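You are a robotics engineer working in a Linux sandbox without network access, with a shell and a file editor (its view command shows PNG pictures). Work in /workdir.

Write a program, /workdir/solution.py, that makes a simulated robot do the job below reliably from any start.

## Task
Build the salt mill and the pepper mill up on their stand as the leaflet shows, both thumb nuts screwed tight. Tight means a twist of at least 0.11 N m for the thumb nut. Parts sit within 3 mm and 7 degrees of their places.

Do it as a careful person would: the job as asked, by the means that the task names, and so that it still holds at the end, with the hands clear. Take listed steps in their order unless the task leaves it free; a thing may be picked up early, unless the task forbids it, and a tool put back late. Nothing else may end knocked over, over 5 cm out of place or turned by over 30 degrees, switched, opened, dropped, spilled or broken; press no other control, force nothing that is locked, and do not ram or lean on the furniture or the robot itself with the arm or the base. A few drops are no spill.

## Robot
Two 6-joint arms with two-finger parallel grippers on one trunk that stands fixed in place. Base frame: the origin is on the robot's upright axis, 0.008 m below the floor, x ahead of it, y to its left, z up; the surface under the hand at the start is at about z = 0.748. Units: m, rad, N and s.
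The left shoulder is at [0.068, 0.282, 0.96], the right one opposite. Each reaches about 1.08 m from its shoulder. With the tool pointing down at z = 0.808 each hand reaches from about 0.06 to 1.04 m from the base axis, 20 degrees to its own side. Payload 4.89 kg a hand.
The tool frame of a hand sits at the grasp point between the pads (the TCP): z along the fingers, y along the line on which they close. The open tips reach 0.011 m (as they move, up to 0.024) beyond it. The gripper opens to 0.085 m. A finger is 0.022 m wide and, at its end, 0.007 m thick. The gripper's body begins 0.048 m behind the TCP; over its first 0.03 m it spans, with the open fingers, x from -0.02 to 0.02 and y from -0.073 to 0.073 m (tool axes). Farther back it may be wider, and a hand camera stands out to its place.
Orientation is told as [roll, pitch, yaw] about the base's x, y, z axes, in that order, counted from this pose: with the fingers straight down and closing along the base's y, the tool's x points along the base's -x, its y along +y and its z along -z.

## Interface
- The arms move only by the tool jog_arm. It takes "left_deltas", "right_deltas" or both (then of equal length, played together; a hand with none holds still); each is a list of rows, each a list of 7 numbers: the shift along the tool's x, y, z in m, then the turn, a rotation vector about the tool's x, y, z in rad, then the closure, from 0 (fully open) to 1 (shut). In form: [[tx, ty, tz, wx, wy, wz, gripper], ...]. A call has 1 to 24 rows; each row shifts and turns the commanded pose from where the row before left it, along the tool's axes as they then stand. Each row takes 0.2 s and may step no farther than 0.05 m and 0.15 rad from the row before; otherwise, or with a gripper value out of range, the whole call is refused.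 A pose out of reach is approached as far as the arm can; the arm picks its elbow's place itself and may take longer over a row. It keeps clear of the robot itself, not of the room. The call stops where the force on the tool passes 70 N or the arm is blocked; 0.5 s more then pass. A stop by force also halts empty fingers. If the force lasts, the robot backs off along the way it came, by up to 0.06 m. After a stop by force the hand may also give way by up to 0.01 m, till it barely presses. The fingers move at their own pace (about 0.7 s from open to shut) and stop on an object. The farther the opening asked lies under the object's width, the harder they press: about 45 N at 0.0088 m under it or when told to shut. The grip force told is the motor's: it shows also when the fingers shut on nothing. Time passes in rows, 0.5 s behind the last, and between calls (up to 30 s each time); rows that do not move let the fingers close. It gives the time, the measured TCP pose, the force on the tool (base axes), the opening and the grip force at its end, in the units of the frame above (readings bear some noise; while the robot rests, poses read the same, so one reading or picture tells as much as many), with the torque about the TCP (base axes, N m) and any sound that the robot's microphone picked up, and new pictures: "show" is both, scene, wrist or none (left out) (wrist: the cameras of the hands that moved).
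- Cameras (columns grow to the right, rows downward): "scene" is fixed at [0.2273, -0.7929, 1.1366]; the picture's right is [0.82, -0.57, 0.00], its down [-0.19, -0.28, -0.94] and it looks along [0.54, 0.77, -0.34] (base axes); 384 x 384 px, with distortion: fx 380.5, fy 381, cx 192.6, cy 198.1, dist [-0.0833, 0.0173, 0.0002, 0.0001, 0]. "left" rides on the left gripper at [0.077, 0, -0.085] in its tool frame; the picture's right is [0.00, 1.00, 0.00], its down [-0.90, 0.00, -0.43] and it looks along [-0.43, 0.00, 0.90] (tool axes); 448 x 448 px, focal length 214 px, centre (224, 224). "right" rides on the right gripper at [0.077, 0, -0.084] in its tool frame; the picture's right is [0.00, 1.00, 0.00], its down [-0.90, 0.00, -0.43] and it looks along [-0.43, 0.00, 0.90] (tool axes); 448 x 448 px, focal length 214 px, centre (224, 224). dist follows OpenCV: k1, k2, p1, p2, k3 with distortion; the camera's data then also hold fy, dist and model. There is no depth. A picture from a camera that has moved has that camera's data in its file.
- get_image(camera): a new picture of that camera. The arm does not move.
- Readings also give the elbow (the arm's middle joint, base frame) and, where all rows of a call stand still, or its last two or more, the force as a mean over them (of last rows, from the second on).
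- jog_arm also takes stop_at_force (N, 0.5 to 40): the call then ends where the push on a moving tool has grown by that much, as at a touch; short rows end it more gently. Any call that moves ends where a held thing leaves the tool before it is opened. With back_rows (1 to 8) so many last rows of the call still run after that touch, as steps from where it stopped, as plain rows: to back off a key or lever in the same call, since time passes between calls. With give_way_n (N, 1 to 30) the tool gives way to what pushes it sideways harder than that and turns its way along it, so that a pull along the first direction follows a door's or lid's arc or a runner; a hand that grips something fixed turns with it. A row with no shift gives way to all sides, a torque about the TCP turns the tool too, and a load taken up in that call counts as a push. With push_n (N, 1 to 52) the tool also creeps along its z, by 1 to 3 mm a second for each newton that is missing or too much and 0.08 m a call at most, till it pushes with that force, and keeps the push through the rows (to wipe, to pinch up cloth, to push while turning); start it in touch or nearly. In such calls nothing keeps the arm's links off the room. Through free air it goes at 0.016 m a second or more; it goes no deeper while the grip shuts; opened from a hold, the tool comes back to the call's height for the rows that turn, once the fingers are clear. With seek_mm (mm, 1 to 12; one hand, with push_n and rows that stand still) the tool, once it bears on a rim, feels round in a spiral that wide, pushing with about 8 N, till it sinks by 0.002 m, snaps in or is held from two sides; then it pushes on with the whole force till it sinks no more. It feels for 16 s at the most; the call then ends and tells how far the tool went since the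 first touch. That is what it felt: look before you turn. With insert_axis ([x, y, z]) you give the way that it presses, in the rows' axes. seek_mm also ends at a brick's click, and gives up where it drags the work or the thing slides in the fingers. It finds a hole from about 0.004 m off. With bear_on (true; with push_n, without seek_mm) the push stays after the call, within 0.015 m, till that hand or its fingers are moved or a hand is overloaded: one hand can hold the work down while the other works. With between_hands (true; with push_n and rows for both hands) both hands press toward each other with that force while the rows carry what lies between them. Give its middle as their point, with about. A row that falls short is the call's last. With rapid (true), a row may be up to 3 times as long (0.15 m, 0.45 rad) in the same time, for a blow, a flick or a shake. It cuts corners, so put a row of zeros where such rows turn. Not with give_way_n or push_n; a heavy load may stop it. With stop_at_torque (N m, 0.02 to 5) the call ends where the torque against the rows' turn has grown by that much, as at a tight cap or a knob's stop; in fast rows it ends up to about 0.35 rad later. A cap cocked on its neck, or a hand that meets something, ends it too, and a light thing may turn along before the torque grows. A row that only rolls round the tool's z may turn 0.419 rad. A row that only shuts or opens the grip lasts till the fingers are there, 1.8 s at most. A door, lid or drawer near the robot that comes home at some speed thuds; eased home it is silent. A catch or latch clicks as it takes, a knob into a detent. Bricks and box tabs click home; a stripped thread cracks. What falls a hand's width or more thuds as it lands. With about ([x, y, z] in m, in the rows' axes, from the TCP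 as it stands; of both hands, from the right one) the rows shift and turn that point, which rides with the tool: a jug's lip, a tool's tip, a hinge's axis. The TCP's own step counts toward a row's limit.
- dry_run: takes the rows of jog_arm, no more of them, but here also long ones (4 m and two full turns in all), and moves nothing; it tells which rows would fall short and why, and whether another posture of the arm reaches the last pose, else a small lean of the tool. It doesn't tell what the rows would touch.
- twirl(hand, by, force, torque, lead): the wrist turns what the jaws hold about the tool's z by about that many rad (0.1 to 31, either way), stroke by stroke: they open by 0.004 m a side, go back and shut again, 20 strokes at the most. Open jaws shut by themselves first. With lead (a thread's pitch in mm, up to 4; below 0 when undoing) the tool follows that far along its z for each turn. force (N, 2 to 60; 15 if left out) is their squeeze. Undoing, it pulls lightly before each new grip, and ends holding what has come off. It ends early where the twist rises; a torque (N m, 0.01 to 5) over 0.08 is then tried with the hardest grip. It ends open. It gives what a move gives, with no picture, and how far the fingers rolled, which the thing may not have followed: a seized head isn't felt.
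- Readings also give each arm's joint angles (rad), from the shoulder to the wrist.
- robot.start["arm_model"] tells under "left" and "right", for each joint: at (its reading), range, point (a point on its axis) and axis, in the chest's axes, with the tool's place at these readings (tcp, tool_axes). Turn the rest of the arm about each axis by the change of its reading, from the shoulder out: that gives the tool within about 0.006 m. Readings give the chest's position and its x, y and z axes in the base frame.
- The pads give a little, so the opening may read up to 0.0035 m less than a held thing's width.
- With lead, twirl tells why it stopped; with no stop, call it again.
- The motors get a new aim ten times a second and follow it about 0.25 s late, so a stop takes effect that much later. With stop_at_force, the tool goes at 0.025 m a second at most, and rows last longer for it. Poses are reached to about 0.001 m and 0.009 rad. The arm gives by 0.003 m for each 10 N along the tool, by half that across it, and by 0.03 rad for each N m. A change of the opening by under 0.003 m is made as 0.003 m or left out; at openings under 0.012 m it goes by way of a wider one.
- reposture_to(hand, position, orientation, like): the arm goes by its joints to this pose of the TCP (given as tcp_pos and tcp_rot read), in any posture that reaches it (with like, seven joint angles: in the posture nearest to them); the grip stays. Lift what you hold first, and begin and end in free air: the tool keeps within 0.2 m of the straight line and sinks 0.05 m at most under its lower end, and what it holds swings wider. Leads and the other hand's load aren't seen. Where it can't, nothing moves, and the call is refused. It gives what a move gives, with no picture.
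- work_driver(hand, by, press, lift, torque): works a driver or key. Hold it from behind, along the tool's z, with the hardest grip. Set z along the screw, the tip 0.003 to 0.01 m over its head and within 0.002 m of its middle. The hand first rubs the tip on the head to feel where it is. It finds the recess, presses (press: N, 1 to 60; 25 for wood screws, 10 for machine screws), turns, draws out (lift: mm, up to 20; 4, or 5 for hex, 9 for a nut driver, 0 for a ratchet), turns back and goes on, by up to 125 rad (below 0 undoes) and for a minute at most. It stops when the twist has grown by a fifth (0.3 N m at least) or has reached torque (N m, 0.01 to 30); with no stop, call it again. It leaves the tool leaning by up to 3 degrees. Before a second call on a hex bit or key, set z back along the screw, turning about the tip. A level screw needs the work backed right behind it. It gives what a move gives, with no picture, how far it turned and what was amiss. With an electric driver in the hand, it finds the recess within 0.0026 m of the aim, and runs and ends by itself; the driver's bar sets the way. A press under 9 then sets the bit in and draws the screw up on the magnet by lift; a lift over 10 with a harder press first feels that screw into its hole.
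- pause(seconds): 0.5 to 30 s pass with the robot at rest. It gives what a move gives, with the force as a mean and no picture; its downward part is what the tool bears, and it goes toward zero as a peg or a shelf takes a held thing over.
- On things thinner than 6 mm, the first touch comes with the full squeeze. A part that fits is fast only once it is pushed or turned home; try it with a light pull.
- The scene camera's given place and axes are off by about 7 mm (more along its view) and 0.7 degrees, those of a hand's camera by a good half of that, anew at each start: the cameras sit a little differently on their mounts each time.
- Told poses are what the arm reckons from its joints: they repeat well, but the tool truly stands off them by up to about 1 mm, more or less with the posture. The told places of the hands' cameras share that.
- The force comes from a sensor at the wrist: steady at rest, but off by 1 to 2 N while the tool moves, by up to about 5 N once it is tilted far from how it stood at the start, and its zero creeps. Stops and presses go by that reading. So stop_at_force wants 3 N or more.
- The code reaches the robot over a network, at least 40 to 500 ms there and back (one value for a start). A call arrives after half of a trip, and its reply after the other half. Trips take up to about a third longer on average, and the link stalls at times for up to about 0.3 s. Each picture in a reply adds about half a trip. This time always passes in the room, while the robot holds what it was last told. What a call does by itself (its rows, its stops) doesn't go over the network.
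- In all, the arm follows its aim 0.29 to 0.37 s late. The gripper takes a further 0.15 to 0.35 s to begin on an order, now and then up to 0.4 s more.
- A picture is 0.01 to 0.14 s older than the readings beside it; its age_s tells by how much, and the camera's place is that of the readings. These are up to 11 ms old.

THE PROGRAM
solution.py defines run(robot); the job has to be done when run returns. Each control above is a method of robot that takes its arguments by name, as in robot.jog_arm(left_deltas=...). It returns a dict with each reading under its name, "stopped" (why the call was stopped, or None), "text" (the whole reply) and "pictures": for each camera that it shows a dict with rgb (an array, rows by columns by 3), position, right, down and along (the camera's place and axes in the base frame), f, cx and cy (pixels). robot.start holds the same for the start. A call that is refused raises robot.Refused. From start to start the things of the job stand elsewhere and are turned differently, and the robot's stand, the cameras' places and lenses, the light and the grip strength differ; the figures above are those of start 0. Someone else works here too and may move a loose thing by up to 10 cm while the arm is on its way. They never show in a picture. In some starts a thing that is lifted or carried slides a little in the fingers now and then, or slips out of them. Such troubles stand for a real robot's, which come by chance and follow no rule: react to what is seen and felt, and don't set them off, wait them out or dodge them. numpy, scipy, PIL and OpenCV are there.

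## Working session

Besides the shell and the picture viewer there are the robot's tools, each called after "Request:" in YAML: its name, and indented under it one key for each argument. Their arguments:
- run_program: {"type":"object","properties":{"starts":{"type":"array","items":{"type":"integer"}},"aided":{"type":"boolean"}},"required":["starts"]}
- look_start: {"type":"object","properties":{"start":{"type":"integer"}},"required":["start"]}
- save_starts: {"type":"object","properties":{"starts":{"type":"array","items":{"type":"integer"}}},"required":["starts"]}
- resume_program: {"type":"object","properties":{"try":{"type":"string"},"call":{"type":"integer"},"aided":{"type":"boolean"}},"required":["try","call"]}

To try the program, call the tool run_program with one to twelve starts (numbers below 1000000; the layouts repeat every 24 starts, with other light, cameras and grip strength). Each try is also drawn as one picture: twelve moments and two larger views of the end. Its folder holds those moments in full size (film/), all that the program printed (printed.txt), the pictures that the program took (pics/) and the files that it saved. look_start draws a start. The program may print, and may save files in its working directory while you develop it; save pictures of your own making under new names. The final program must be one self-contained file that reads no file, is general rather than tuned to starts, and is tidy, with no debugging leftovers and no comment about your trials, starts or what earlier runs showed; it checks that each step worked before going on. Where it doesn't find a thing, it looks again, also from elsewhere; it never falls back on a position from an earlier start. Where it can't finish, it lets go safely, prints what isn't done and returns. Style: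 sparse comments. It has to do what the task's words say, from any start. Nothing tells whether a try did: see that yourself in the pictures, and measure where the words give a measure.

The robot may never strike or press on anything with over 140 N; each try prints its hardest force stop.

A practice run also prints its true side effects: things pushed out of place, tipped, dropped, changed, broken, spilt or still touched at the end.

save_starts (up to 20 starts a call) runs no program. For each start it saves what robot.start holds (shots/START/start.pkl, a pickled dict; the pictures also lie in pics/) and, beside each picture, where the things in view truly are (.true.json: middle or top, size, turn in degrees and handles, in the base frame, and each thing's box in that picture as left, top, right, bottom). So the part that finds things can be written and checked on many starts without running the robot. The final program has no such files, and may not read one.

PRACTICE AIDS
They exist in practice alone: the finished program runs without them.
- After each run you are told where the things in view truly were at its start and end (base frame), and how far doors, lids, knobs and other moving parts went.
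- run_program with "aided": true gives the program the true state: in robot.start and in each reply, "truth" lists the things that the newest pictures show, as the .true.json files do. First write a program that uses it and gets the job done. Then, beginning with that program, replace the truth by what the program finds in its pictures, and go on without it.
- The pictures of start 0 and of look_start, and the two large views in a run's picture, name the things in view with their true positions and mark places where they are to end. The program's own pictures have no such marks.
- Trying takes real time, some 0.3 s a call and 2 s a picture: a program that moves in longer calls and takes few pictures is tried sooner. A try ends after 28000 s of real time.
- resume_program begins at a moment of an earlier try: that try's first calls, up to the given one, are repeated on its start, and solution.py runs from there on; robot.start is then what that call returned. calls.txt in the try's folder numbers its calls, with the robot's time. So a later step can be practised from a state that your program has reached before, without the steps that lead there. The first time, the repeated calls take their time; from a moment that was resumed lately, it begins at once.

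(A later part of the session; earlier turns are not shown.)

```bash
cd /workdir && md5sum solution.py && wc -l src/*.py && grep -n "spot_boards" -r src && cat dev/p161b.py
```

```text
c6d5fccd75b947dcba727e0716a8fd56  solution.py
   90 src/a_geom.py
  182 src/b_view.py
  318 src/c_room.py
  308 src/d_parts.py
  131 src/e_world.py
  226 src/f_arm.py
  201 src/g_plan.py
  538 src/h_job.py
 1994 total
src/c_room.py:175:def spot_boards(views, table, stand):
src/h_job.py:101:        room.boards = spot_boards(views, room.table, stand)
exec(open('dev/rec.py').read())
V=picviews(32,161,40); S=V[:24]
for h in HANDS:
    align_to_fingers([v for v in V[:14] if v.hand_name==h]); m=[v for v in V if v.hand_name==h][0].mount; print('fingers',h,m.shift*1e3,m.twist*1e3)
for v in S: v.update()
stand=find_stand(V[:14]); print('stand',stand.top*1e3,np.degrees(stand.yaw),stand.scale)
calibrate(S,stand,(4,3,2,2)); balance_colours(S,stand); room=Room(S,stand); room.boards=spot_boards(S,room.table,stand)
print('stand',stand.top*1e3,np.degrees(stand.yaw),stand.scale,'table',room.table,[(b.top*1e3,np.degrees(b.yaw),b.half) for b in room.boards])
for h in HANDS:
    W=[v for v in S if v.hand_name==h]; m=W[0].mount; print(h,m.shift*1e3,m.twist*1e3,m.grey,stand.agreement(W))
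for v in V: v.update()
for k,spot,W in (('shaft',[.721,-.331,.77],V[24:27]),('shaft',[.721,-.331,.77],V[29:32]),('shaft',[.721,-.331,.77],None),('shaft',[.727,.142,.77],None),('body',[.696,-.26,.804],V[27:30]),('ring',[.61,-.332,.771],V[27:30])):
    spot=np.array(spot); b=examine(k,W or best_views(S,spot,5),spot,room); print(k,b.middle*1e3,b.axis,round(b.rating,2),round(b.fit,2),b.tint)
```

```bash
cd /workdir && cat src/c_room.py
```

```text
# ---------------------------------------------------------------- stand, boards, leaflet

TABLE_GUESS = .745
PEG_OFFSET, PEG_TOP, SEAT, STAND_TOP, BOARD_TOP = (v * MM for v in (49.4, 25.2, 18., 20.2, 11.4))
BOARD_HALF = np.array([109.5, 114.]) * MM
LEAFLET_SIZE, LEAFLET_SLANT = (.42, .297), 1.05
ROOM_YAWS, SEEN_WIDTH = np.arange(-.7, .7, .025), .7
STAND_MATCH = .6

FINGER_EDGES = dashes([[(a[0] * MM, side * a[1] * MM, a[2] * MM) for a in line] for side in (-1, 1) for line in (
    [(-11.05, 42.85, -23), (-11.05, 42.85, 4)], [(11.35, 43.95, -23), (11.35, 43.95, 4)],
    [(-5, 42.75, 11.1), (5, 42.75, 11.1)], [(9.7, 44.3, 9.6), (9.8, 47.7, 9.7)],
    [(8.15, 55.25, -22), (8.15, 55.25, -5)], [(17.5, 21, -59), (17.5, 30, -48.6)],
    [(11.45, 8, -49.05), (11.45, 13, -49.05)], [(11.4, .7, -51), (11.4, 5.7, -49.6)])], 1.5 * MM)
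STAND_RIM = dashes(np.array(frame_lines(0, 0, 95, 55.05, 0, 15)) * MM, 6 * MM)
STAND_FOOT = dashes(np.array(frame_lines(0, 0, 95, 55.05, -16, 15)) * MM, 12 * MM)
STAND_MARKS = dashes(np.vstack([frame_lines(x, *rest) for x in (-49.4, 49.4) for rest in (
    (-41.7, 24.9, 7.8, .9, 2), (0, 3.87, 3.87, 4.8, 1.3))]) * MM, 3.4 * MM)


class Slab:
    """A box that stands on the table, given by the middle of its top."""

    def __init__(self, top, yaw, half, scale=1.):
        self.top, self.yaw, self.half, self.scale = np.array(top, float), yaw, np.array(half), scale

    def to_base(self, points):
        return self.top + self.scale * np.asarray(points) @ turn(UP * self.yaw).T

    def distance(self, points):
        beyond = (points - self.top) @ turn(UP * self.yaw)
        beyond[..., :2] = np.abs(beyond[..., :2]) - self.half * self.scale
        return norm(np.maximum(beyond, 0)) + np.minimum(beyond.max(-1), 0)

    def placed(self, edges, eye=None, facing=0):
        """Edges in the base frame; with facing, only sides turned to (1) or from (-1) the eye."""
        points, tangents = self.to_base(edges[0]), edges[1] @ turn(UP * self.yaw).T
        if not facing:
            return points, tangents
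        keep = facing * dot(np.cross(tangents, UP), unit(eye - points)) > .03
        return points[keep], tangents[keep]

    def edges(self, eye, fine):
        return self.placed(dashes(frame_lines(0, 0, *self.half, -MM, .01), .008), eye, -1)

    def settle(self, views, reaches):
        for reach in reaches:
            found = []
            for view in views:
                points, tangents = self.edges(view.place, reach < 5)
                slope, offset, trust = view.match(points, tangents, reach)
                found.append(np.c_[slope[:, :2], dot(slope, np.cross(UP, points - self.top)), offset, trust])
            found = np.vstack(found)
            step = robust_step(found[:, :3], found[:, 3], found[:, 4], [100, 100, 10], 0, reach / 3)
            self.top[:2] += step[:2]
            self.yaw += step[2]

    def agreement(self, views):
        fit, seen = np.hstack([v.agreement(*self.edges(v.place, True)) for v in views])
        return (fit * seen).sum() / max(seen.sum(), 25)


class Stand(Slab):
    def __init__(self, top, yaw, scale):
        super().__init__(top, yaw, (.095, .055), scale)

    def edges(self, eye, fine):
        sets = [self.placed(STAND_RIM, eye, -1), self.placed(STAND_FOOT, eye, 1)]
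        return tuple(map(np.vstack, zip(*sets + [self.placed(STAND_MARKS)] * fine)))

    def seat(self, mill):
        return self.to_base([PEG_OFFSET * (-1 if mill == 'salt' else 1), 0, SEAT - STAND_TOP])

    def labels(self):
        return [Slab(self.to_base([x, -.0417, .02]), self.yaw, (.025, .008), self.scale) for x in (-PEG_OFFSET, PEG_OFFSET)]


class Leaflet(Slab):
    """The leaning leaflet and the room behind it, given by the middle of its foot."""

    def __init__(self, foot, yaw):
        super().__init__(foot, yaw, (LEAFLET_SIZE[0] / 2, 0))
        self.rise = np.array([0, np.cos(LEAFLET_SLANT), np.sin(LEAFLET_SLANT)])

    def edges(self, eye, fine):
        end, side = np.array([self.half[0], 0, 0]), self.rise * LEAFLET_SIZE[1]
        return self.placed(dashes([(-end, end), (end, end + side), (-end, side - end)], .008))

    def distance(self, points):
        local = (points - self.top) @ turn(UP * self.yaw)
        beside = np.abs(local[..., 0]) - self.half[0]
        before = np.maximum(local @ [0, -self.rise[2], self.rise[1]],
                            local[..., 2] - self.rise[2] * LEAFLET_SIZE[1])
        return np.maximum(beside, before) - .004


class Plan:
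    """The pictures laid over each other on a level plane; columns run along x, rows along y."""

    def __init__(self, views, height, step):
        self.origin, self.step = np.array([.3, -.8, height]), step
        self.size = round(1.05 / step), round(1.7 / step)
        self.views = views

    def layers(self):
        for view in self.views:
            lens = np.array([[view.f, 0, view.middle[0]], [0, view.f, view.middle[1]], [0, 0, 1]])
            warp = lens @ view.axes.T @ np.c_[np.eye(3)[:, :2] * self.step, self.origin - view.place]
            flags = cv2.INTER_LINEAR | cv2.WARP_INVERSE_MAP
            seen = cv2.warpPerspective(np.float32(~view.hidden), warp, self.size, flags=flags) > .99
            away = self.points() - view.place
            seen &= (away @ view.axes[:, 2] > .02) & (norm(away) < -2 * away[..., 2])
            yield view, cv2.warpPerspective(view.image, warp, self.size, flags=flags), seen

    def points(self):
        rows, columns = np.mgrid[:self.size[1], :self.size[0]]
        return self.origin + self.step * np.stack([columns, rows, 0 * rows], -1)

    def greyness(self):
        """Near 0 on wood, near 1 on colourless things; and 1 wherever a picture reaches."""
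        total, count = 0, 1e-3
        for view, image, seen in self.layers():
            if seen.any():
                warmth = tint_of(image)[..., 1]
                wood = np.percentile(warmth[seen], 70)
                grey = min(np.median(tint_of(view.image[view.hand])[:, 1]), wood - .3)
                total, count = total + seen * np.clip((wood - warmth) / (wood - grey), 0, 1), count + seen
        return np.float32(total / count), np.float32(count > 1)

    def grain(self):
        total, count = 0, .5
        for _, image, seen in self.layers():
            seen = ndimage.binary_erosion(seen)[..., None]
            total, count = total + seen * np.array(slopes(image)), count + seen
        return np.float32(grain_of(*(total / count)))

    def stencil(self, yaw, radius):
        """Coordinates of a filter's cells along and across the heading yaw."""
        n = round(radius / self.step)
        y, x = np.mgrid[-n:n + 1, -n:n + 1] * self.step
        return x * np.cos(yaw) + y * np.sin(yaw), y * np.cos(yaw) - x * np.sin(yaw)

    def peaks(self, response, yaws, count=1, apart=.2):
        """The places and yaws where response(yaw) is highest."""
        stack = np.array([response(yaw) for yaw in yaws])
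        best, points, found = stack.max(0), self.points(), []
        for _ in range(count):
            at = np.unravel_index(best.argmax(), best.shape)
            found.append((best[at], points[at], yaws[stack[(slice(None), *at)].argmax()]))
            best[norm(points - points[at]) < apart] = -1
        return found


def filtered(image, *masks):
    """The mean under the first mask less the mean of the means under the others."""
    kernel = masks[0] / masks[0].sum() - sum(m / m.sum() for m in masks[1:]) / max(len(masks) - 1, 1)
    return cv2.filter2D(image, -1, np.float32(kernel), borderType=cv2.BORDER_CONSTANT)


def spot_stand(views, height, scales):
    """The grey oblong amid wood that is most like the stand, both ways round."""
    plan = Plan(views, height, .004)
    grey, seen = plan.greyness()

    def response(scale, yaw):
        u, v = plan.stencil(yaw, .165)
        beyond = np.maximum(abs(u) - .095 * scale, abs(v) - .055 * scale) - .004
        return filtered(grey, beyond < 0) + filtered(seen - grey, (beyond > 0) & (beyond < .016))

    peaks = [(*plan.peaks(partial(response, scale), np.arange(0, np.pi, .06))[0], scale) for scale in scales]
    _, top, yaw, scale = max(peaks, key=lambda peak: peak[0])
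    return [Stand(top, yaw + half_turn, scale) for half_turn in (0, np.pi)]


def spot_boards(views, table, stand):
    plan = Plan(views, table + BOARD_TOP * stand.scale, .003)
    grain, half = blur(plan.grain(), .7), BOARD_HALF * stand.scale
    beside = stand.distance(plan.points()) > .09

    def response(yaw):
        u, v = np.abs(plan.stencil(yaw, .19))
        along = np.float32(grain @ [np.cos(2 * yaw), np.sin(2 * yaw)])
        return beside * filtered(along, (abs(u - half[0]) < .002) & (v < half[1]),
                                 (abs(v - half[1]) < .002) & (u < half[0])) / 2

    found, boards = [], []
    for score, top, yaw in plan.peaks(response, np.arange(0, np.pi, .025), 8, .04):
        board = Slab(top, yaw, BOARD_HALF, stand.scale)
        board.settle(views, (3, 2, 2))
        found.append((score + board.agreement(views), board))
    for score, board in sorted(found, key=lambda pair: -pair[0]):
        if score > .45 and all(other.distance(board.top) > .09 for other in boards):
            boards.append(board)
    return boards[:2]


def spot_leaflet(plan, grey, stand):
    half = LEAFLET_SIZE[0] / 2

    def foot(yaw):
        u, v = plan.stencil(yaw, .27)
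        row = (v > 0) & (v < .024)
        return near * filtered(grey, row & (abs(u) < half), row & (abs(abs(u) - half - .02) < .02),
                               (v < 0) & (v > -.016) & (abs(u) < half))

    near = norm(plan.points() - stand.top) < .38
    leaflets = [Leaflet(middle, yaw) for _, middle, yaw in plan.peaks(foot, ROOM_YAWS - np.pi / 2, 4, .025)]
    for leaflet in leaflets:
        leaflet.settle(plan.views, (8, 5, 3, 3))
    leaflet = max(leaflets, key=lambda leaflet: leaflet.agreement(plan.views))
    if leaflet.agreement(plan.views) < .3:
        raise Trouble('the leaflet was not found')
    return leaflet


def table_edge(distances, grey, nearest, farthest):
    """How sharply, and at what distance, wood gives way to wall."""
    count = round((farthest - nearest) / .01)
    band = np.clip((distances - nearest) / .01, -1, count).astype(int) + 1
    mean = (np.bincount(band, grey, count + 2) / np.maximum(np.bincount(band, minlength=count + 2), 1))[1:-1]
    rise = mean[2:] - mean[:-2]
    return rise.max(), nearest + .01 * (1 + rise.argmax())


def spot_walls(plan, grey, middle):
    """The corner of the back wall and the left wall, and the back wall's outward normal."""
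    points, grey, edges = plan.points()[::2, ::2] - middle, grey[::2, ::2], []
    for front in -heading(ROOM_YAWS):
        beside = abs(abs(points @ np.cross(front, UP)) - .45) < .15
        edges.append((*table_edge(-points[beside] @ front, grey[beside], .08, .4), front))
    _, back, front = max(edges, key=lambda edge: edge[0])
    before = abs(points @ front + back - .35) < .25
    sharpness, side = table_edge(points[before] @ np.cross(front, UP), grey[before], .6, 1.1)
    return middle - front * back + np.cross(front, UP) * (side if sharpness > .2 else SEEN_WIDTH), front


def align_to_fingers(views):
    """Finds roughly where a camera sits from how it sees its own open fingers."""
    view, mount = views[0], views[0].mount
    points, tangents = view.tcp + FINGER_EDGES[0] @ view.tool.T, FINGER_EDGES[1] @ view.tool.T
    wanted = doubled(view.trace(points, tangents)[1])
    grain = grain_of(*slopes(np.mean([v.image for v in views], 0)))
    shift = np.zeros(3)
    for step, span, sigma in ((1.2 * MM, 14, 2.5), (.4 * MM, 5, 1)):
        shifts = shift + step * np.mgrid[(slice(-span, span + 1),) * 3].reshape(3, -1).T
        seen = sample(blur(grain, sigma), view.project(points - (shifts @ view.axes.T)[:, None]))
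        shift = shifts[dot(seen, wanted).sum(1).argmax()]
    mount.shift = mount.shift + shift
    for view in views:
        view.update()


def calibrate(views, stand, reaches):
    """Fits the stand's pose and size and the cameras' mounts to pictures taken with open fingers."""
    mounts = list(dict.fromkeys(v.mount for v in views))
    stiffness = np.r_[[1] * 5, ([100] * 3 + [100] * 3 + [1400] * 3) * len(mounts)]
    drift = np.zeros((len(mounts), 3))
    for reach in reaches:
        found = []
        for view in views:
            k = mounts.index(view.mount)
            points, tangents = stand.edges(view.place, reach < 5)
            fingers = view.tcp + FINGER_EDGES[0] @ view.tool.T, FINGER_EDGES[1] @ view.tool.T
            on_stand = view.match(points - drift[k], tangents, reach)
            view.hidden = np.zeros_like(view.hand)
            for at, (slope, offset, trust), fixed in ((points, on_stand, 1), (fingers[0], view.match(*fingers, 3), 0)):
                rows = np.zeros((len(at), len(stiffness)))
                arm = at - stand.top
                rows[:, :5] = fixed * np.c_[slope, dot(slope, np.cross(UP, arm)), dot(slope, arm)]
                rows[:, 5 + 9 * k:14 + 9 * k] = np.c_[
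                    -slope @ view.axes, np.cross(slope, at - view.place) @ view.axes, -fixed * slope]
                found.append(np.c_[rows, offset, trust * (1 if fixed else .3)])
        found = np.vstack(found)
        strain = np.r_[np.zeros(5), np.ravel([[m.shift, m.twist, d] for m, d in zip(mounts, drift)])]
        step = robust_step(found[:, :-2], found[:, -2], found[:, -1], stiffness, strain, reach / 3)
        stand.top, stand.yaw, stand.scale = stand.top + step[:3], stand.yaw + step[3], stand.scale * (1 + step[4])
        for mount, moved, change in zip(mounts, drift, step[5:].reshape(-1, 3, 3)):
            mount.shift, mount.twist = mount.shift + change[0], mount.twist + change[1]
            moved += change[2]
        for view in views:
            view.update()


def remount(views, settings):
    for view in views:
        view.mount.shift, view.mount.twist = settings[view.mount]
        view.update()


def find_stand(views):
    """Fits the stand and the cameras' mounts from several first guesses, and keeps the best fit."""
    def settings():
        return {view.mount: (view.mount.shift, view.mount.twist) for view in views}

    first, fits = settings(), []
    roughs = spot_stand(views, TABLE_GUESS + STAND_TOP, np.arange(.9, 1.25, .05))
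    sight = np.mean([view.place for view in views], 0) - roughs[0].top
    for rough, rise, reach in product(roughs, (-.024, -.014, -.004, .006, .016), (6, 12)):
        stand = Stand(rough.top + sight * rise / sight[2], rough.yaw, rough.scale * (1 - rise / sight[2]))
        remount(views, first)
        calibrate(views, stand, np.linspace(reach, 3, 6).round().tolist())
        fits.append((stand.agreement(views), stand, settings()))
    agreement, stand, best = max(fits, key=lambda fit: fit[0])
    if agreement < STAND_MATCH:
        raise Trouble('the stand was not found')
    remount(views, best)
    return stand


def balance_colours(views, stand):
    slate = stand.to_base([(x, y, 0) for x in (-.015, 0, .015) for y in (-.03, 0, .03)])
    for mount in {view.mount for view in views}:
        seen = np.vstack([v.tint(v.project(slate))[v.shows(v.project(slate))] for v in views if v.mount is mount])
        if not len(seen):
            raise Trouble('one of the cameras has not seen the stand')
        mount.grey = np.median(seen, 0)
```

```bash
cd /workdir && sed -n 1,290p src/h_job.py
```

```text
# ---------------------------------------------------------------- the job

TORQUE, LEAD, THREAD = .18, 1., 6.2 * MM
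PRECEDENCE = dict(shaft=.5, ring=.3, spring=0, bush=.1, body=.45, guide=.25, head=.3, nut=.2)
LOOKALIKE = dict(nut='spring', spring='nut')
PECKS = [(0, 0), (1, 0), (-1, 0), (0, 1), (0, -1), (2, 0), (-2, 0), (1, 1), (-1, -1), (1, -1), (-1, 1), (0, 2), (0, -2)]


def precedence(part):
    return part.rating + PRECEDENCE[part.kind] - .3 * (part.kind == 'shaft' and not part.upright)


class Job:
    def __init__(self, robot):
        self.robot, self.arms = robot, [Arm(robot, name) for name in HANDS]
        self.room, self.active, self.done = None, self.arms[0], []
        self.stand_checked, self.fallen, self.lenience = False, None, 0

    # looking

    def use(self, arm):
        for other in self.arms:
            if other is not arm and norm(other.tcp - other.rest) > .02:
                other.travel(self.room, other.rest, aimed(0))
        self.active = arm
        return arm

    def look(self, point, distance, leans, earlier=()):
        """A picture of the point from a side that the earlier pictures don't have, or None."""
        tools = np.vstack([turn(UP * YAWS[:, None]) @ aimed(0, lean) for lean in leans])
        sight, options = unit([-.25, 0, 1]), []
        line = point - (tools @ sight)[:, None] * np.linspace(.03, distance, 8)[:, None]
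        target = [part for part in self.room.things() if norm(level(part.middle - point)) < .01]
        appeal = -2. * (self.room.distance(line, target, False).min(1) < .01)
        appeal -= np.repeat(abs(np.array(leans) - leans[0]), len(YAWS))
        for view in earlier:
            appeal -= 3 * np.maximum(.9 - norm(tools @ sight - unit(point - view.place)), 0) ** 2 / .9
        for arm in self.arms:
            arm.closure = 0
            for extra in (0, .025, .05, .09, .14, .2):
                tcps = point - tools @ (LENS + sight * (distance + extra))
                merit = appeal - 12 * extra - .12 * abs(arm.rolls(tcps, tools) - arm.roll) - 1.2 * (arm is not self.active)
                merit[~arm.reaches(tcps, tools) | (arm.gap(self.room, tcps, tools) < .02)] = -np.inf
                options.append((merit.max(), arm, tcps[merit.argmax()], tools[merit.argmax()]))
        for merit, arm, tcp, tool in sorted(options, key=lambda option: -option[0]):
            if merit > -np.inf and arm.way(self.room, tcp, tool):
                self.use(arm).approach(self.room, tcp, tool)
                view = arm.picture()
                self.room.compare(view)
                return view
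        return None

    def look_round(self, point, distance, count):
        views = []
        for _ in range(count):
            views += filter(None, [self.look(point, distance, (.5, .3, .7, 0), views)])
        return views

    def scan(self, tiles, views):
        """Adds pictures until each of the tiles shows in three of them."""
        def counts():
            return sum(v.shows(v.project(tiles)) & (norm(tiles - v.place) < .5) for v in views) + 0 * tiles[:, 0]

        tries = np.zeros(len(tiles))
        for _ in range(24):
            wanting = np.flatnonzero((counts() < 3) & (tries < 3))
            if not len(wanting):
                break
            first = tiles[wanting[norm(tiles[wanting] - self.active.tcp).argmin()]]
            group = wanting[norm(tiles[wanting] - first) < .2]
            point = tiles[group].mean(0)
            tries[group] += 1
            views += filter(None, [self.look(point, .3, (0, -.25, .25, .5), best_views(views, point, 3))])
        return views

    def first_look(self, offset):
        views = []
        for arm in self.arms:
            arm.go(np.r_[arm.tcp[:2], max(arm.tcp[2], 1.04)], arm.tool)
        for arm in self.arms:
            arm.go(arm.rest, aimed(0))
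        for arm in self.arms:
            arm.mount = Mount()
            for x, y, lean in ((.55, .3, 0), (.68, .38, .05), (.7, .3, .35), (.7, .12, .4), (.69, .2, .1),
                               (.69, .03, .1), (.56, .08, .05)):
                arm.go(np.array([x - offset, (y - offset) * arm.side, 1.04]), aimed(0, lean))
                views.append(arm.picture())
            arm.go(arm.rest, aimed(0))
            align_to_fingers([view for view in views if view.mount is arm.mount])
        return views

    def survey(self, offset):
        views = self.first_look(offset)
        stand = find_stand(views)
        self.room = Room(views, stand)
        tiles = self.room.tiles(stand.top, .53, .04)
        self.scan(tiles[abs((tiles - stand.top) @ self.room.front) < .3], views)
        calibrate(views, stand, (4, 3, 2, 2))
        balance_colours(views, stand)
        room = self.room = Room(views, stand)
        room.boards = spot_boards(views, room.table, stand)
        tiles = room.tiles(stand.top, WORK_WIDTH, .04)
        for kinds in (('shaft', 'ring', 'bush', 'body', 'guide', 'head'), ('nut', 'spring'), ORDER):
            found = [part for kind in kinds if room.count(kind) < 2
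                     for part in room.candidates(kind, views, tiles, 5) if part.rating > POSSIBLE]
            for part in sorted(found, key=precedence, reverse=True):
                self.enrol(part)
        for part in sorted(room.loose, key=lambda part: -part.height):
            if part.rating < (SURE if part.height > .05 else LIKELY):
                part.rating = 0
                self.inspect(part)
        for part in room.loose:
            for board in room.boards:
                if part.kind == 'shaft' and part.upright and board.distance(part.foot) < .01:
                    part.square = heading(board.yaw)
                    room.pins += [Slab(part.foot + UP * .01 + part.square * aside * room.scale, 0, (.005, .005))
                                  for aside in (-.066, 0, .066)]

    def refind_stand(self):
        room, stand = self.room, self.room.stand
        views = self.scan(room.tiles(stand.top, .2, .04), [])
        guesses = [stand, *spot_stand(views, stand.top[2], [stand.scale])]
        for guess in guesses:
            guess.settle(views, (6, 4, 3, 2))
        room.stand, self.stand_checked = max(guesses, key=lambda guess: guess.agreement(views)), True
        room.mills = {mill: [room.home(part.kind, mill) for part in room.mills[mill]] for mill in MILLS}

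    def enrol(self, part):
        fits = self.room.count(part.kind) < 2 and not self.room.taken(part) and not self.room.sunk(part)
        if fits:
            self.room.loose.append(part)
        return fits

    def identify(self, kind, views, spot):
        found = examine(kind, views, spot, self.room)
        if kind in LOOKALIKE and found.rating < 1:
            return max(found, examine(LOOKALIKE[kind], views, spot, self.room), key=lambda part: part.rating)
        return found

    def inspect(self, part):
        """Looks closely at a loose part; returns it as it is now, or None if it isn't there."""
        room, views, seen = self.room, [], part
        if part not in room.loose:
            return None
        for count in range(1, 5):
            view = self.look(seen.middle, .15 + part.height / 2, (.4, .2, .6, 0, -.3), views)
            if view is None:
                break
            views.append(view)
            if count > 1:
                found = self.identify(seen.kind, views, seen.spot)
                steady = found.axis @ seen.axis > .999 and norm(found.middle - seen.middle) < .0012
                enough = count >= 2 + part.misses + (part.kind == 'nut' or not found.upright)
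                seen = found if found.rating > LIKELY - self.lenience else part
                if found.rating < POSSIBLE and count > 2 or found.rating > SURE and steady and enough:
                    break
        room.loose.remove(part)
        if seen.kind != part.kind and room.count(seen.kind) == 2:
            for rival in [rival for rival in room.loose if rival.kind == seen.kind]:
                self.inspect(rival)
        if seen is part or not self.enrol(seen) or seen.kind != part.kind:
            return None
        if norm(seen.middle - part.middle) < .005:
            seen.square, seen.misses = part.square, part.misses
        return seen

    def seek(self, kind, spot):
        """Looks for a missing part in ever wider circles, then among parts taken for something else."""
        room, views, known = self.room, [], self.room.count(kind)
        for radius in (.16, .35, 1.2):
            tiles = room.tiles(spot, radius, .04)
            for part in room.candidates(kind, self.scan(tiles, views), tiles, 4):
                if part.rating > (.4 if radius < 1 else POSSIBLE) and self.enrol(part):
                    self.inspect(part)
                if room.count(kind) > known:
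                    return True
        room.mistaken = []
        for part in [part for part in room.loose if part.rating < SURE or part.kind == LOOKALIKE.get(kind)]:
            self.inspect(part)
        return room.count(kind) > known

    def relocate(self, parts):
        for part in sorted(parts, key=lambda part: -part.height):
            if not self.inspect(part) and self.room.count(part.kind) < 2:
                self.seek(part.kind, part.middle)

    def find(self, kind):
        """The part to fit next, freshly measured; of two that differ, the paler is the salt mill's."""
        room, spot = self.room, self.room.stand.top
        stale = list(room.loose)
        for _ in range(8):
            if room.count(kind) < 2:
                stale = list(room.loose)
                if not self.seek(kind, spot):
                    raise Missing(f'a {kind} was not found')
                continue
            parts = [part for part in room.loose if part.kind == kind]
            if len(TINTS[kind]) > 1:
                part = max(parts, key=lambda part: part.tint[0] - part.tint[2])
            else:
                part = min(parts, key=lambda part: norm(part.middle - self.active.tcp) + part.misses)
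            if part not in stale:
                return part
            self.inspect(part)
            self.relocate([other for other in room.loose if not other.rating])
            spot = part.middle
        raise Trouble(f'the {kind} could not be told from the other one')

    def on_mill(self, kind, mill):
        """A part of this kind that sits upright at any height on the mill, or None."""
        home = self.room.home(kind, mill)
        views = self.look_round(home.middle, .18 + home.height / 2, 3)
        heights = np.arange(0, min(entry_height(self.room, home, mill), .03) + MM, MM)
        part = max((home.moved(UP * height).rate(views) for height in heights), key=lambda part: part.rating)
        return part if part.settle(views, (3, 2)).rate(views).rating > (.55 if kind == 'ring' else .4) else None

    # handling

    def pick(self, part, grasp):
        room, arm = self.room, self.use(grasp.arm)
        top = room.skyline(part.middle, .01)
        hover = lifted(grasp.tcp, grasp.tool, top + .02)
        arm.closure = 1 - grasp.spread / FULL_OPEN
        part.misses += 1
        arm.approach(room, hover, grasp.tool)
        arm.trim(hover, grasp.tool)
        distinct = part.upright or part.kind not in LOOKALIKE
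        if distinct and part.misses == 1 and part.moved(0).rate([arm.picture()]).rating < .5 * part.rating:
            raise Trouble(f'the {part.kind} is not where it was seen')
        room.failed_grasps.append(grasp)
        if arm.lower(grasp.tcp[2], .02, 5) > .002:
            arm.shift(hover - arm.tcp)
            raise Obstructed(f'the fingers met something on their way to the {part.kind}')
        arm.trim(grasp.tcp, grasp.tool)
        arm.open_to(0)
        width = arm.width
        if abs(width - grasp.width) > .003:
            arm.open_to(grasp.spread)
            arm.shift(hover - arm.tcp)
            raise Trouble(f'the fingers closed to {width / MM:.0f} mm, which is not the width of the {part.kind}')
        room.failed_grasps.clear()
        held = part.moved(-arm.tcp @ arm.tool, arm.tool.T)
        arm.held = held.at(held.middle * [1, 0, 1], held.axis * [1, 0, 1])
        arm.held.misses, arm.grip, room.in_hand = 0, width, [part]
        room.loose.remove(part)
        arm.shift(UP * max(.025, top - part.hull()[:, 2].max() + part.height * (top > room.table + .13)), .012)

    def let_go(self, arm, rise):
        arm.held, self.room.in_hand = None, []
        arm.open_to(arm.width + .012)
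        arm.shift(UP * rise, .03)

    def put_down(self, arm, handy=()):
        room = self.room
        setting_of = partial(table_setting, room, arm, arm.held, arm.width, free_spots(room, self.arms), handy)
        pose = setting_of()[0] or setting_of(choosy=False)[0]
        if pose is None:
            raise Trouble(f'there is no place to set the {arm.held.kind} down')
        tcp, tool = pose
        arm.approach(room, tcp + UP * (room.uncharted() - room.table + HEADROOM), tool)
        arm.trim(np.r_[tcp[:2], arm.tcp[2]], tool)
        arm.feel_down([(tcp[2] + .012, .005), (tcp[2] - .004, GRAIN)])
        room.loose.append(arm.load())
        self.let_go(arm, .05)

    def handy_spots(self, part, mill):
        """Free places close to a tilted part from which, once upright, it can go straight on the mill."""
        if part.upright or self.room.uncharted() > self.room.table:
            return []
        return [spot for spot in free_spots(self.room, self.arms, [part], part.middle)[:6]
                if self.direct_grasp(part.at(spot + UP * part.height / 2, UP), mill, [part])]

    def restand(self, part, handy=()):
        """Stands a part upright on a free place; tells whether a hand could take it."""
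        room, options = self.room, []
        spots = free_spots(room, self.arms, [part])
        ends = (1, -1) if part.kind in REVERSIBLE else (1,)
        room.loose.remove(part)
        for twin in (part.at(part.middle, part.axis * end) for end in ends):
            room.loose.append(twin)
            found = grasps(room, self.arms, twin, np.r_[LEANS, -LEANS[1:]])
            room.loose.remove(twin)
            for grasp in found:
                if not options or grasp.merit > max(option[0] for option in options):
                    merit = table_setting(room, grasp.arm, grasp.held, grasp.width, spots)[1]
                    options.append((grasp.merit + merit, twin, grasp))
        room.loose.append(part)
        merit, twin, grasp = max(options + [(-np.inf, None, None)], key=lambda option: option[0])
        if merit == -np.inf:
            return False
```

```bash
cd /workdir && cat src/e_world.py && cat dev/rec.py
```

```text
# ---------------------------------------------------------------- the table and what is on it

ORDER = ('shaft', 'ring', 'spring', 'bush', 'body', 'guide', 'head', 'nut')
MILLS = ('salt', 'pepper')
LEVELS = dict(shaft=0, ring=0, spring=18.6, bush=39.6, body=3.6, guide=81.6, head=87.6, nut=120.6)
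WORK_WIDTH, WORK_DEPTH = .68, .76
SILL_WIDTH, SILL_HEIGHT, SILL_START = .06, .29, .62
SURE, LIKELY, POSSIBLE = .75, .5, .3


class Room:
    def __init__(self, views, stand):
        self.stand, self.scale = stand, stand.scale
        self.table = stand.top[2] - STAND_TOP * self.scale
        plan = Plan(views, self.table, .004)
        grey, _ = plan.greyness()
        self.leaflet = spot_leaflet(plan, grey, stand)
        self.wall, self.front = spot_walls(plan, grey, self.leaflet.top)
        self.leftward = np.cross(self.front, UP)
        self.boards, self.pins, self.loose, self.in_hand = [], [], [], []
        self.mistaken, self.failed_grasps = [], []
        self.mills = {mill: [] for mill in MILLS}

    def home(self, kind, mill):
        rise = LEVELS[kind] * MM + SHAPES[kind].height / 2
        part = Part(kind, self.stand.seat(mill) + UP * rise * self.scale, UP, self.scale)
        part.rating = 1.
        return part

    def things(self):
        return self.loose + self.mills['salt'] + self.mills['pepper']

    def count(self, kind):
        return sum(thing.kind == kind for thing in self.things())

    def skyline(self, around, radius):
        return max(thing.hull()[:, 2].max() for thing in self.things() if norm(level(thing.middle - around)) < radius)

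    def crest(self, around):
        """How high a loose part could stand here, had someone moved it."""
        near = [np.ptp(part.hull()[:, 2]) for part in self.loose if norm(level(part.middle - around)) < .22]
        return self.table + BOARD_TOP * self.scale + max(near, default=0)

    def ground(self, places):
        points = np.c_[places, np.full(len(places), self.table)]
        for slab in self.boards + [self.stand]:
            points[slab.distance(points) < 0, 2] = slab.top[2]
        return points

    def tiles(self, around, radius, step):
        """Points on the ground where a part could be."""
        offsets = lattice(radius, step, 2)
        points = self.ground(around[:2] + offsets[norm(offsets) < radius])
        depth = (points - self.wall) @ self.front
        return points[(self.leaflet.distance(points) > -step / 2) & (depth > .04) & (depth < WORK_DEPTH)
                      & (abs((points - self.stand.top) @ self.leftward) < WORK_WIDTH)]

    def distance(self, points, ignore=(), ground=True):
        """How far the points are from everything; exact up to 0.09 m."""
        flat = points.reshape(-1, 3)
        low, high = flat.min(0) - .17, flat.max(0) + .17
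        back, side = (points - self.wall) @ self.front, (self.wall - points) @ self.leftward
        sill = np.maximum.reduce([side - SILL_WIDTH, points[..., 2] - self.table - SILL_HEIGHT, SILL_START - back])
        gap = np.minimum.reduce([back, side, sill]) - .02
        near = [p for p in self.things() if p not in ignore and (p.middle > low).all() and (p.middle < high).all()]
        for thing in near + [self.leaflet] + ground * (self.boards + self.pins + [self.stand]):
            gap = np.minimum(gap, thing.distance(points))
        return np.minimum(gap, points[..., 2] - self.table) if ground else gap

    def props(self, part):
        """Whether there is anything that this part could lean on."""
        hull = part.middle + (part.hull() - part.middle) * 1.15
        return np.ptp(self.ground(hull[:, :2])[:, 2]) > 0 or any(
            thing.distance(hull).min() < 0 for thing in self.things() + self.pins + [self.leaflet]
            if thing.distance(part.middle) > 0)

    def doubt(self, part):
        """The stand's edges and lettering are easily taken for a small grey part."""
        if part.kind in ('bush', 'body', 'head'):
            return 0
        lettering = min(label.distance(part.middle) for label in self.stand.labels()) < .012
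        return .15 * (self.stand.distance(part.middle - UP * .03) < .01) + .45 * (lettering and part.kind == 'spring')

    def uncharted(self):
        """The height up to which parts that are not located for sure may stand."""
        known = [part.kind for part in self.things() + self.in_hand if part.rating > LIKELY]
        heights = [SHAPES[kind].height for kind in ORDER if known.count(kind) < 2]
        return self.table + (max(heights) + BOARD_TOP) * self.scale if heights else self.table

    def compare(self, view):
        """Stops trusting the place of each bulky part that the picture should show but doesn't."""
        for part in self.loose:
            if part.kind in ('body', 'head') and norm(part.middle - view.place) < .35:
                framed = view.shows(view.project(part.hull())).mean() > .5
                unhidden = self.distance(np.linspace(part.middle, view.place, 24), [part], False).min() > 0
                if framed and unhidden and part.moved(0).rate([view]).fit < .2 * USUAL_FIT[part.kind]:
                    part.rating = 0

    def sunk(self, part, depth=.006):
        points = np.vstack([part.hull(), part.middle])
        return any(slab.distance(points).min() < -depth for slab in self.boards + [self.stand, self.leaflet])

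    def taken(self, part):
        """Whether something known already fills this part's place."""
        core = part.middle + part.axis * part.height * np.array([[-.4], [0], [.4]])
        pegs = [norm(level(part.middle - self.stand.seat(mill))) < .012 for mill in MILLS]
        others = self.things() + [ghost for ghost in self.mistaken if ghost.kind == part.kind]
        return any(pegs + [thing.distance(core).min() < .3 * part.radius for thing in others])

    def candidates(self, kind, views, tiles, count):
        """The likeliest parts of a kind on these tiles, best first."""
        step, guesses, found = .004 if SHAPES[kind].radius > .015 else .04 / 15, [], []
        thorough = kind == 'shaft'  # any straight edge passes for a shaft at first sight
        for tile in tiles:
            near = best_views(views, tile, 4)
            patch = self.ground(tile[:2] + lattice(.03, .003, 2)) + UP * .01
            if near and np.mean([norm(sample(v.grain(), v.project(patch))) > .5 for v in near]) > .03:
                scores, middles = resting_guesses(kind, near, tile, self, .02, step)
                scores[0] += .05
                for i in {scores.argmax(), 0} if thorough else {scores.argmax()}:
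                    part = Part(kind, middles[i], SHAPES[kind].poses[i], self.scale)
                    if not (self.taken(part) or self.sunk(part, .006 + .007 * part.needs_prop)):
                        guesses.append((scores[i], part, near))
        guesses = sorted(guesses, key=lambda guess: -guess[0])[:count * (60 if thorough else 8)]
        rough = [(part.settle(near, (3,)).rate(near), near) for _, part, near in guesses]
        for part, near in sorted(rough, key=lambda pair: self.doubt(pair[0]) - pair[0].rating):
            if len(found) < count and all(other.distance(part.middle) > .003 for other in found):
                found.append(examine(kind, best_views(views, part.middle, 5) or near, part.spot, self, .012))
        return sorted(found, key=lambda part: -part.rating)


import sys,time,os,glob,pickle; sys.path.insert(0,'dev')
exec(''.join(open(f).read() for f in sorted(glob.glob('src/*.py'))))
np.set_printoptions(suppress=True,precision=2,linewidth=170)
_c=open('dev/common.py').read(); exec(_c[_c.index('def kind_of'):_c.index('def setup')]+_c[_c.index('def crop'):_c.index('class TRoom')])
def rec(run,s): return pickle.load(open(f'runs/{run:03d}_start{s}/rec.pkl','rb'))
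def starts(run): return sorted(int(f.split('start')[1][:-8]) for f in glob.glob(f'runs/{run:03d}_start*/rec.pkl'))
_M={}
def mkv(d):
    k=id(d['mount'])
    if k not in _M: _M[k]=(Mount(),d['mount']); _M[k][0].__dict__.update(d['mount'])
    v=View(dict(d,rgb=cv2.imdecode(d['png'],1)),_M[k][0],d['tcp'],d['tool'],d['width']); v.truth=d['truth']; v.t=d['t']; return v
def mkp(t):
    p=Part(*t[:4]); p.rating,p.tint,p.square=t[4:7]; return p
def mkroom(d):
    r=Room.__new__(Room); r.stand=Stand(*d['stand']); r.scale=r.stand.scale; r.table=d['table']; r.leaflet=Leaflet(*d['leaflet']); r.wall,r.front=d['wall'],d['front']; r.leftward=np.cross(r.front,UP)
    r.boards=[Slab(*b) for b in d['boards']]; r.pins=[Slab(*b) for b in d['pins']]; r.loose=[mkp(p) for p in d['loose']]; r.mills={m:[mkp(p) for p in d['mills'][m]] for m in MILLS}; r.in_hand=[]; r.mistaken=[]; r.failed_grasps=[]; return r
def truths(views,kind):
    T={}
    for v in views:
        for t in v.truth or []:
            if kind_of(t['name'])==kind and 'stand' not in t['name']: T[tuple(np.round(np.array(t['centre'])/.004))]=t
    return list(T.values())
def planim(V,z,step=.002):
    P=Plan(V,z,step); tot=0;n=1e-3
    for v,im,seen in P.layers(): tot=tot+im*seen[...,None]; n=n+seen[...,None]
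    return P,np.uint8(tot/n)[:,:,::-1].copy()
def drawslab(P,im,b,c=(0,255,0)):
    q=b.to_base([(x*b.half[0],y*b.half[1],0) for x,y in((-1,-1),(1,-1),(1,1),(-1,1))]); cv2.polylines(im,[np.int32(np.round((q-P.origin)[:,:2]/P.step))],1,c)
def picviews(run,s,n=999,last=0):
    import json; M={h:Mount() for h in HANDS}; V=[]
    for f in sorted(glob.glob(f'runs/{run:03d}_start{s}/pics/*t.png'),key=lambda f:int(os.path.basename(f).split('_')[0]))[-last:]:
        d=json.load(open(f[:-3]+'json')); h='left' if 'left' in f else 'right'
        if "/000_" in f or len(V)>=n: continue
        ax=np.array([d[k] for k in('right','down','along')]).T; tool=turn(turn_vector(ax@np.array([[0,1,0],[-.902,0,-.431],[-.431,0,.902]])))
        V.append(View(dict(d,rgb=cv2.imread(f)[:,:,::-1].copy()),M[h],np.array(d['position'])-tool@LENS,tool,.0853)); V[-1].hand_name=h
    return V
```

```bash
cd /workdir && sed -n 290,540p src/h_job.py
```

```text
            return False
        part.axis = twin.axis
        self.pick(part, grasp)
        self.put_down(grasp.arm, handy)
        return True

    def make_room(self, part):
        """Moves aside the nearest loose part that may be in the hand's way; tells whether there was one."""
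        gaps = {other: other.distance(part.hull()).min() - other.height / 2 for other in self.room.loose if other is not part}
        nearest = min(gaps, key=gaps.get, default=None)
        nearest = nearest and gaps[nearest] < .02 and self.inspect(nearest)
        return nearest and self.restand(nearest)

    def slide_out(self, part):
        """Slides a part that the fingers cannot get round into the open; tells whether there was a way."""
        stroke = best_stroke(self.room, self.arms, part)
        if stroke is None:
            return False
        arm, tcp, tool, spread, shift = stroke
        hover = lifted(tcp, tool, self.room.skyline(part.middle + shift / 2, .12) + .02)
        self.use(arm).closure = 1 - spread / FULL_OPEN
        arm.approach(self.room, hover, tool)
        arm.trim(hover, tool)
        if arm.lower(tcp[2], .02, 5) < .003:
            arm.open_to(part.height - .003 if spread else 0)
            arm.shift(shift, .005, stop_at_force=4)
            part.middle = part.middle + level(arm.tcp - tcp)
            arm.open_to(spread)
        arm.shift(UP * (hover[2] - arm.tcp[2]), .02)
        return True

    def yaws(self, held):
        """The turns of the hand at which the held part fits."""
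        if held.square is None:
            return YAWS
        x, y, _ = swing(TOOL_DOWN @ held.axis, UP) @ TOOL_DOWN @ held.square
        return self.room.stand.yaw - np.arctan2(y, x) + np.arange(4) * np.pi / 2

    def direct_grasp(self, part, mill, ignore=()):
        _, _, floor, leans = HOLDS[part.kind]
        straight_on = part.kind == 'nut' or part.kind == 'shaft' and part.square is None
        found = grasps(self.room, self.arms, part, (0,) if straight_on else leans, floor * MM * part.scale, straight_on, ignore)
        return next((grasp for grasp in found if clears_palm(self.room, grasp.held, mill) and
                     mill_setting(self.room, grasp.arm, grasp.held, grasp.width, mill, self.yaws(grasp.held))), None)

    def check_hold(self, arm):
        """Looks whether the stand is in its place and how far the part has slid down in the fingers."""
        view, load = arm.picture(), arm.load()
        slides = np.arange(-2, 24, .5) * MM
        ratings = np.array([load.moved(-UP * slide).rate([view]).rating for slide in slides])
        slide = slides[ratings.argmax()] * (ratings.max() > ratings[slides < 2.2 * MM].max() + .2)
        arm.held = arm.held.moved(-slide * arm.tool[2])
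        view.hidden = view.hand | view.cover([part.hull() for part in self.room.things() + [load]], 2)
        checked, self.stand_checked = self.stand_checked, False
        if not checked and self.room.stand.agreement([view]) < .8 * STAND_MATCH:
            raise Misplaced('the stand is not where it was')
        return slide

    def feel_square(self, arm, home, pose):
        """Finds the turn at which a shaft's socket goes over the peg, by trying turn after turn."""
        tcp, tool = pose
        sense, fitting = np.sign(arm.rolls(tcp, tool @ turn(UP * .1)) - arm.roll) * np.sign(arm.roll + 1e-9), []
        for step in range(24):
            turned = turn(UP * sense * step * .09) @ tool
            arm.go(home.middle - turned @ arm.held.middle + UP * .0105, turned)
            arm.trim(home.middle - turned @ arm.held.middle + UP * .0105, turned, arm.held.foot)
            if not arm.feel_down([(tcp[2] + .0025, GRAIN)]):
                fitting.append(step)
            elif fitting and fitting[0] > 0:
                break
            else:
                fitting = []
            arm.shift(UP * (tcp[2] + .0105 - arm.tcp[2]))
        arm.shift(UP * (tcp[2] + .03 - arm.tcp[2]))
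        if not fitting:
            raise Misplaced('the shaft found no peg')
        arm.held.square = heading(self.room.stand.yaw) @ turn(UP * sense * np.mean(fitting) * .09) @ tool

    def insert(self, arm, mill):
        room, kind = self.room, arm.held.kind
        home = room.home(kind, mill)
        entry = entry_height(room, home, mill)
        pose = mill_setting(room, arm, arm.held, arm.width, mill, self.yaws(arm.held))
        if pose is None:
            raise Trouble(f'the {mill} mill is out of reach')
        tcp, tool = pose
        arm.travel(room, tcp + UP * (entry + HEADROOM), tool)
        slide = self.check_hold(arm)
        if slide and kind == 'nut':
            raise Trouble('the nut has slid in the fingers')
        tcp = tcp + UP * slide
        if kind == 'shaft' and arm.held.square is None:
            self.feel_square(arm, home, (tcp, tool))
            return self.insert(arm, mill)
        hover = arm.tcp[2]
        if arm.feel_down([(tcp[2] + entry + .007, .005)]):
            arm.shift(UP * (hover - arm.tcp[2]), .01)
            raise Trouble(f'the {kind} hangs too low in the fingers')
        goal = tcp[2] + THREAD * room.scale * (kind == 'nut')
        for peck in PECKS:
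            aside = GRAIN * (peck[0] * np.cross(tool[:, 1], UP) + peck[1] * tool[:, 1])
            arm.trim(np.r_[(tcp + aside)[:2], arm.tcp[2]], tool, arm.held.foot)
            if not arm.feel_down([(tcp[2] + entry - .005, .002), (goal + .008, .02), (goal - .008, .002)]):
                break
            if arm.tcp[2] - goal < .003:
                return None
            arm.shift(UP * .003)
        arm.shift(UP * (hover - arm.tcp[2]), .01)
        raise Misplaced(f'the {kind} did not go on')

    def tighten(self, arm):
        """Screws the nut down; one that jams before it has run down is undone and lifted off."""
        rolled, tight = 0, False
        for _ in range(7):
            arm.call('twirl', hand=arm.name, by=20, force=15, torque=TORQUE, lead=LEAD)
            rolled += abs(arm.reply['fingers rolled'])
            tight = 'torque' in (arm.stopped or '')
            if tight:
                break
        if tight and rolled / (2 * np.pi) * LEAD * MM > THREAD / 2:
            return
        for _ in range(int(tight) * 2):
            arm.call('twirl', hand=arm.name, by=-rolled / 2 - 2, force=40, lead=-LEAD)
        arm.open_to(0)
        arm.shift(UP * .03, .002, stop_at_force=8)
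        raise Trouble('the nut jammed' if tight else 'the nut did not come tight')

    def mount(self, part, grasp, mill):
        room, arm = self.room, grasp.arm
        self.pick(part, grasp)
        self.insert(arm, mill)
        if part.kind == 'nut':
            self.tighten(arm)
        home = room.home(part.kind, mill)
        room.mills[mill].append(home)
        self.let_go(arm, lifted(arm.tcp, arm.tool, room.skyline(home.middle, .01) + .018)[2] - arm.tcp[2])
        if part.kind != 'spring' and home.moved(0).rate([arm.picture()]).rating < .2 and not self.on_mill(part.kind, mill):
            room.mills[mill].remove(home)
            if self.seek(part.kind, home.middle):
                raise Trouble(f'the {part.kind} did not stay on the mill')
            room.mills[mill].append(home)

    def fit(self, kind, mill):
        """One go at a part; tells whether it is now in its place."""
        room = self.room
        if self.fallen is not None:
            return self.retrieve(kind, mill)
        part = self.find(kind)
        if part.misses > 3:
            room.loose.remove(part)
            room.mistaken.append(part)
            raise Trouble(f'what looked like a {kind} cannot be picked up')
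        grasp = self.direct_grasp(part, mill) if part.upright else None
        if grasp:
            self.mount(part, grasp, mill)
        elif not self.restand(part, self.handy_spots(part, mill)):
            part.misses += 1
            if not (self.make_room(part) or self.slide_out(part)):
                raise Trouble(f'no hand can get at the {kind}')
        return grasp is not None

    def retrieve(self, kind, mill):
        """Looks for a part that fell; tells whether it is now in its place."""
        room, spot, self.fallen = self.room, self.fallen, None
        home = room.home(kind, mill)
        over_mill = norm(level(spot - home.middle)) < .02
        part = over_mill and kind != 'spring' and self.on_mill(kind, mill)
        if not part:
            if self.seek(kind, spot):
                return False
            # A spring is hard to see on its shaft; the bush will feel whether it is there.
            part = home if over_mill and kind == 'spring' else self.on_mill(kind, mill)
        if not part:
            raise Missing(f'the fallen {kind} was not found')
        if kind not in ('shaft', 'nut') and norm(part.middle - home.middle) < .003:
            room.mills[mill].append(home)
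            return True
        room.loose.append(part)
        grasp = self.direct_grasp(part, mill, room.mills[mill])
        try:
            if grasp is None:
                raise Trouble(f'no hand can get at the {kind} on the mill')
            self.mount(part, grasp, mill)
        finally:
            if part in room.loose:
                room.loose.remove(part)
                self.fallen = spot
        return True

    def recover(self, trouble):
        room, arm = self.room, self.active
        if arm.held and isinstance(trouble, Slipped):
            self.fallen = arm.load().middle
            self.let_go(arm, 0)
        if arm.held:
            self.put_down(arm)
        if isinstance(trouble, Misplaced):
            self.refind_stand()
        if isinstance(trouble, Obstructed):
            self.relocate([part for part in room.loose if norm(level(part.middle - arm.tcp)) < .2])

    def persist(self, kind, mill):
        trouble, patience, self.lenience = None, 20, 0
        while patience > 0:
            try:
                self.recover(trouble)
                trouble = None
                if self.fit(kind, mill):
                    return
            except Trouble as error:
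                trouble = error
                print(f'{mill} {kind}: {trouble}')
            patience -= 6 if isinstance(trouble, Missing) else 1
            self.lenience += .07 * isinstance(trouble, Missing)
        raise Trouble(f'the {kind} of the {mill} mill could not be fitted')

    def build(self):
        if not any(attempt(self.survey, offset) for offset in (0, .03, .06)):
            raise Trouble('the work place could not be made out')
        for kind in ORDER:
            for mill in MILLS:
                self.persist(kind, mill)
                self.done.append((kind, mill))

    def withdraw(self):
        """Sets down whatever is still held and parks both hands."""
        arm = self.active
        if arm.held and not attempt(self.put_down, arm):
            attempt(arm.lower, self.room.table, .005)
            attempt(self.let_go, arm, .1)
        if self.room:
            attempt(self.use, None)


def attempt(step, *arguments):
    try:
        step(*arguments)
    except (Trouble, ValueError, cv2.error) as trouble:
        print('Trouble:', trouble)
        return False
    return True


def run(robot):
    job = Job(robot)
    attempt(job.build)
    job.withdraw()
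    missing = [f'{mill} {kind}' for kind in ORDER for mill in MILLS if (kind, mill) not in job.done]
    print('Not done: ' + ', '.join(missing) if missing else 'Both mills are built and their nuts are tight.')
```

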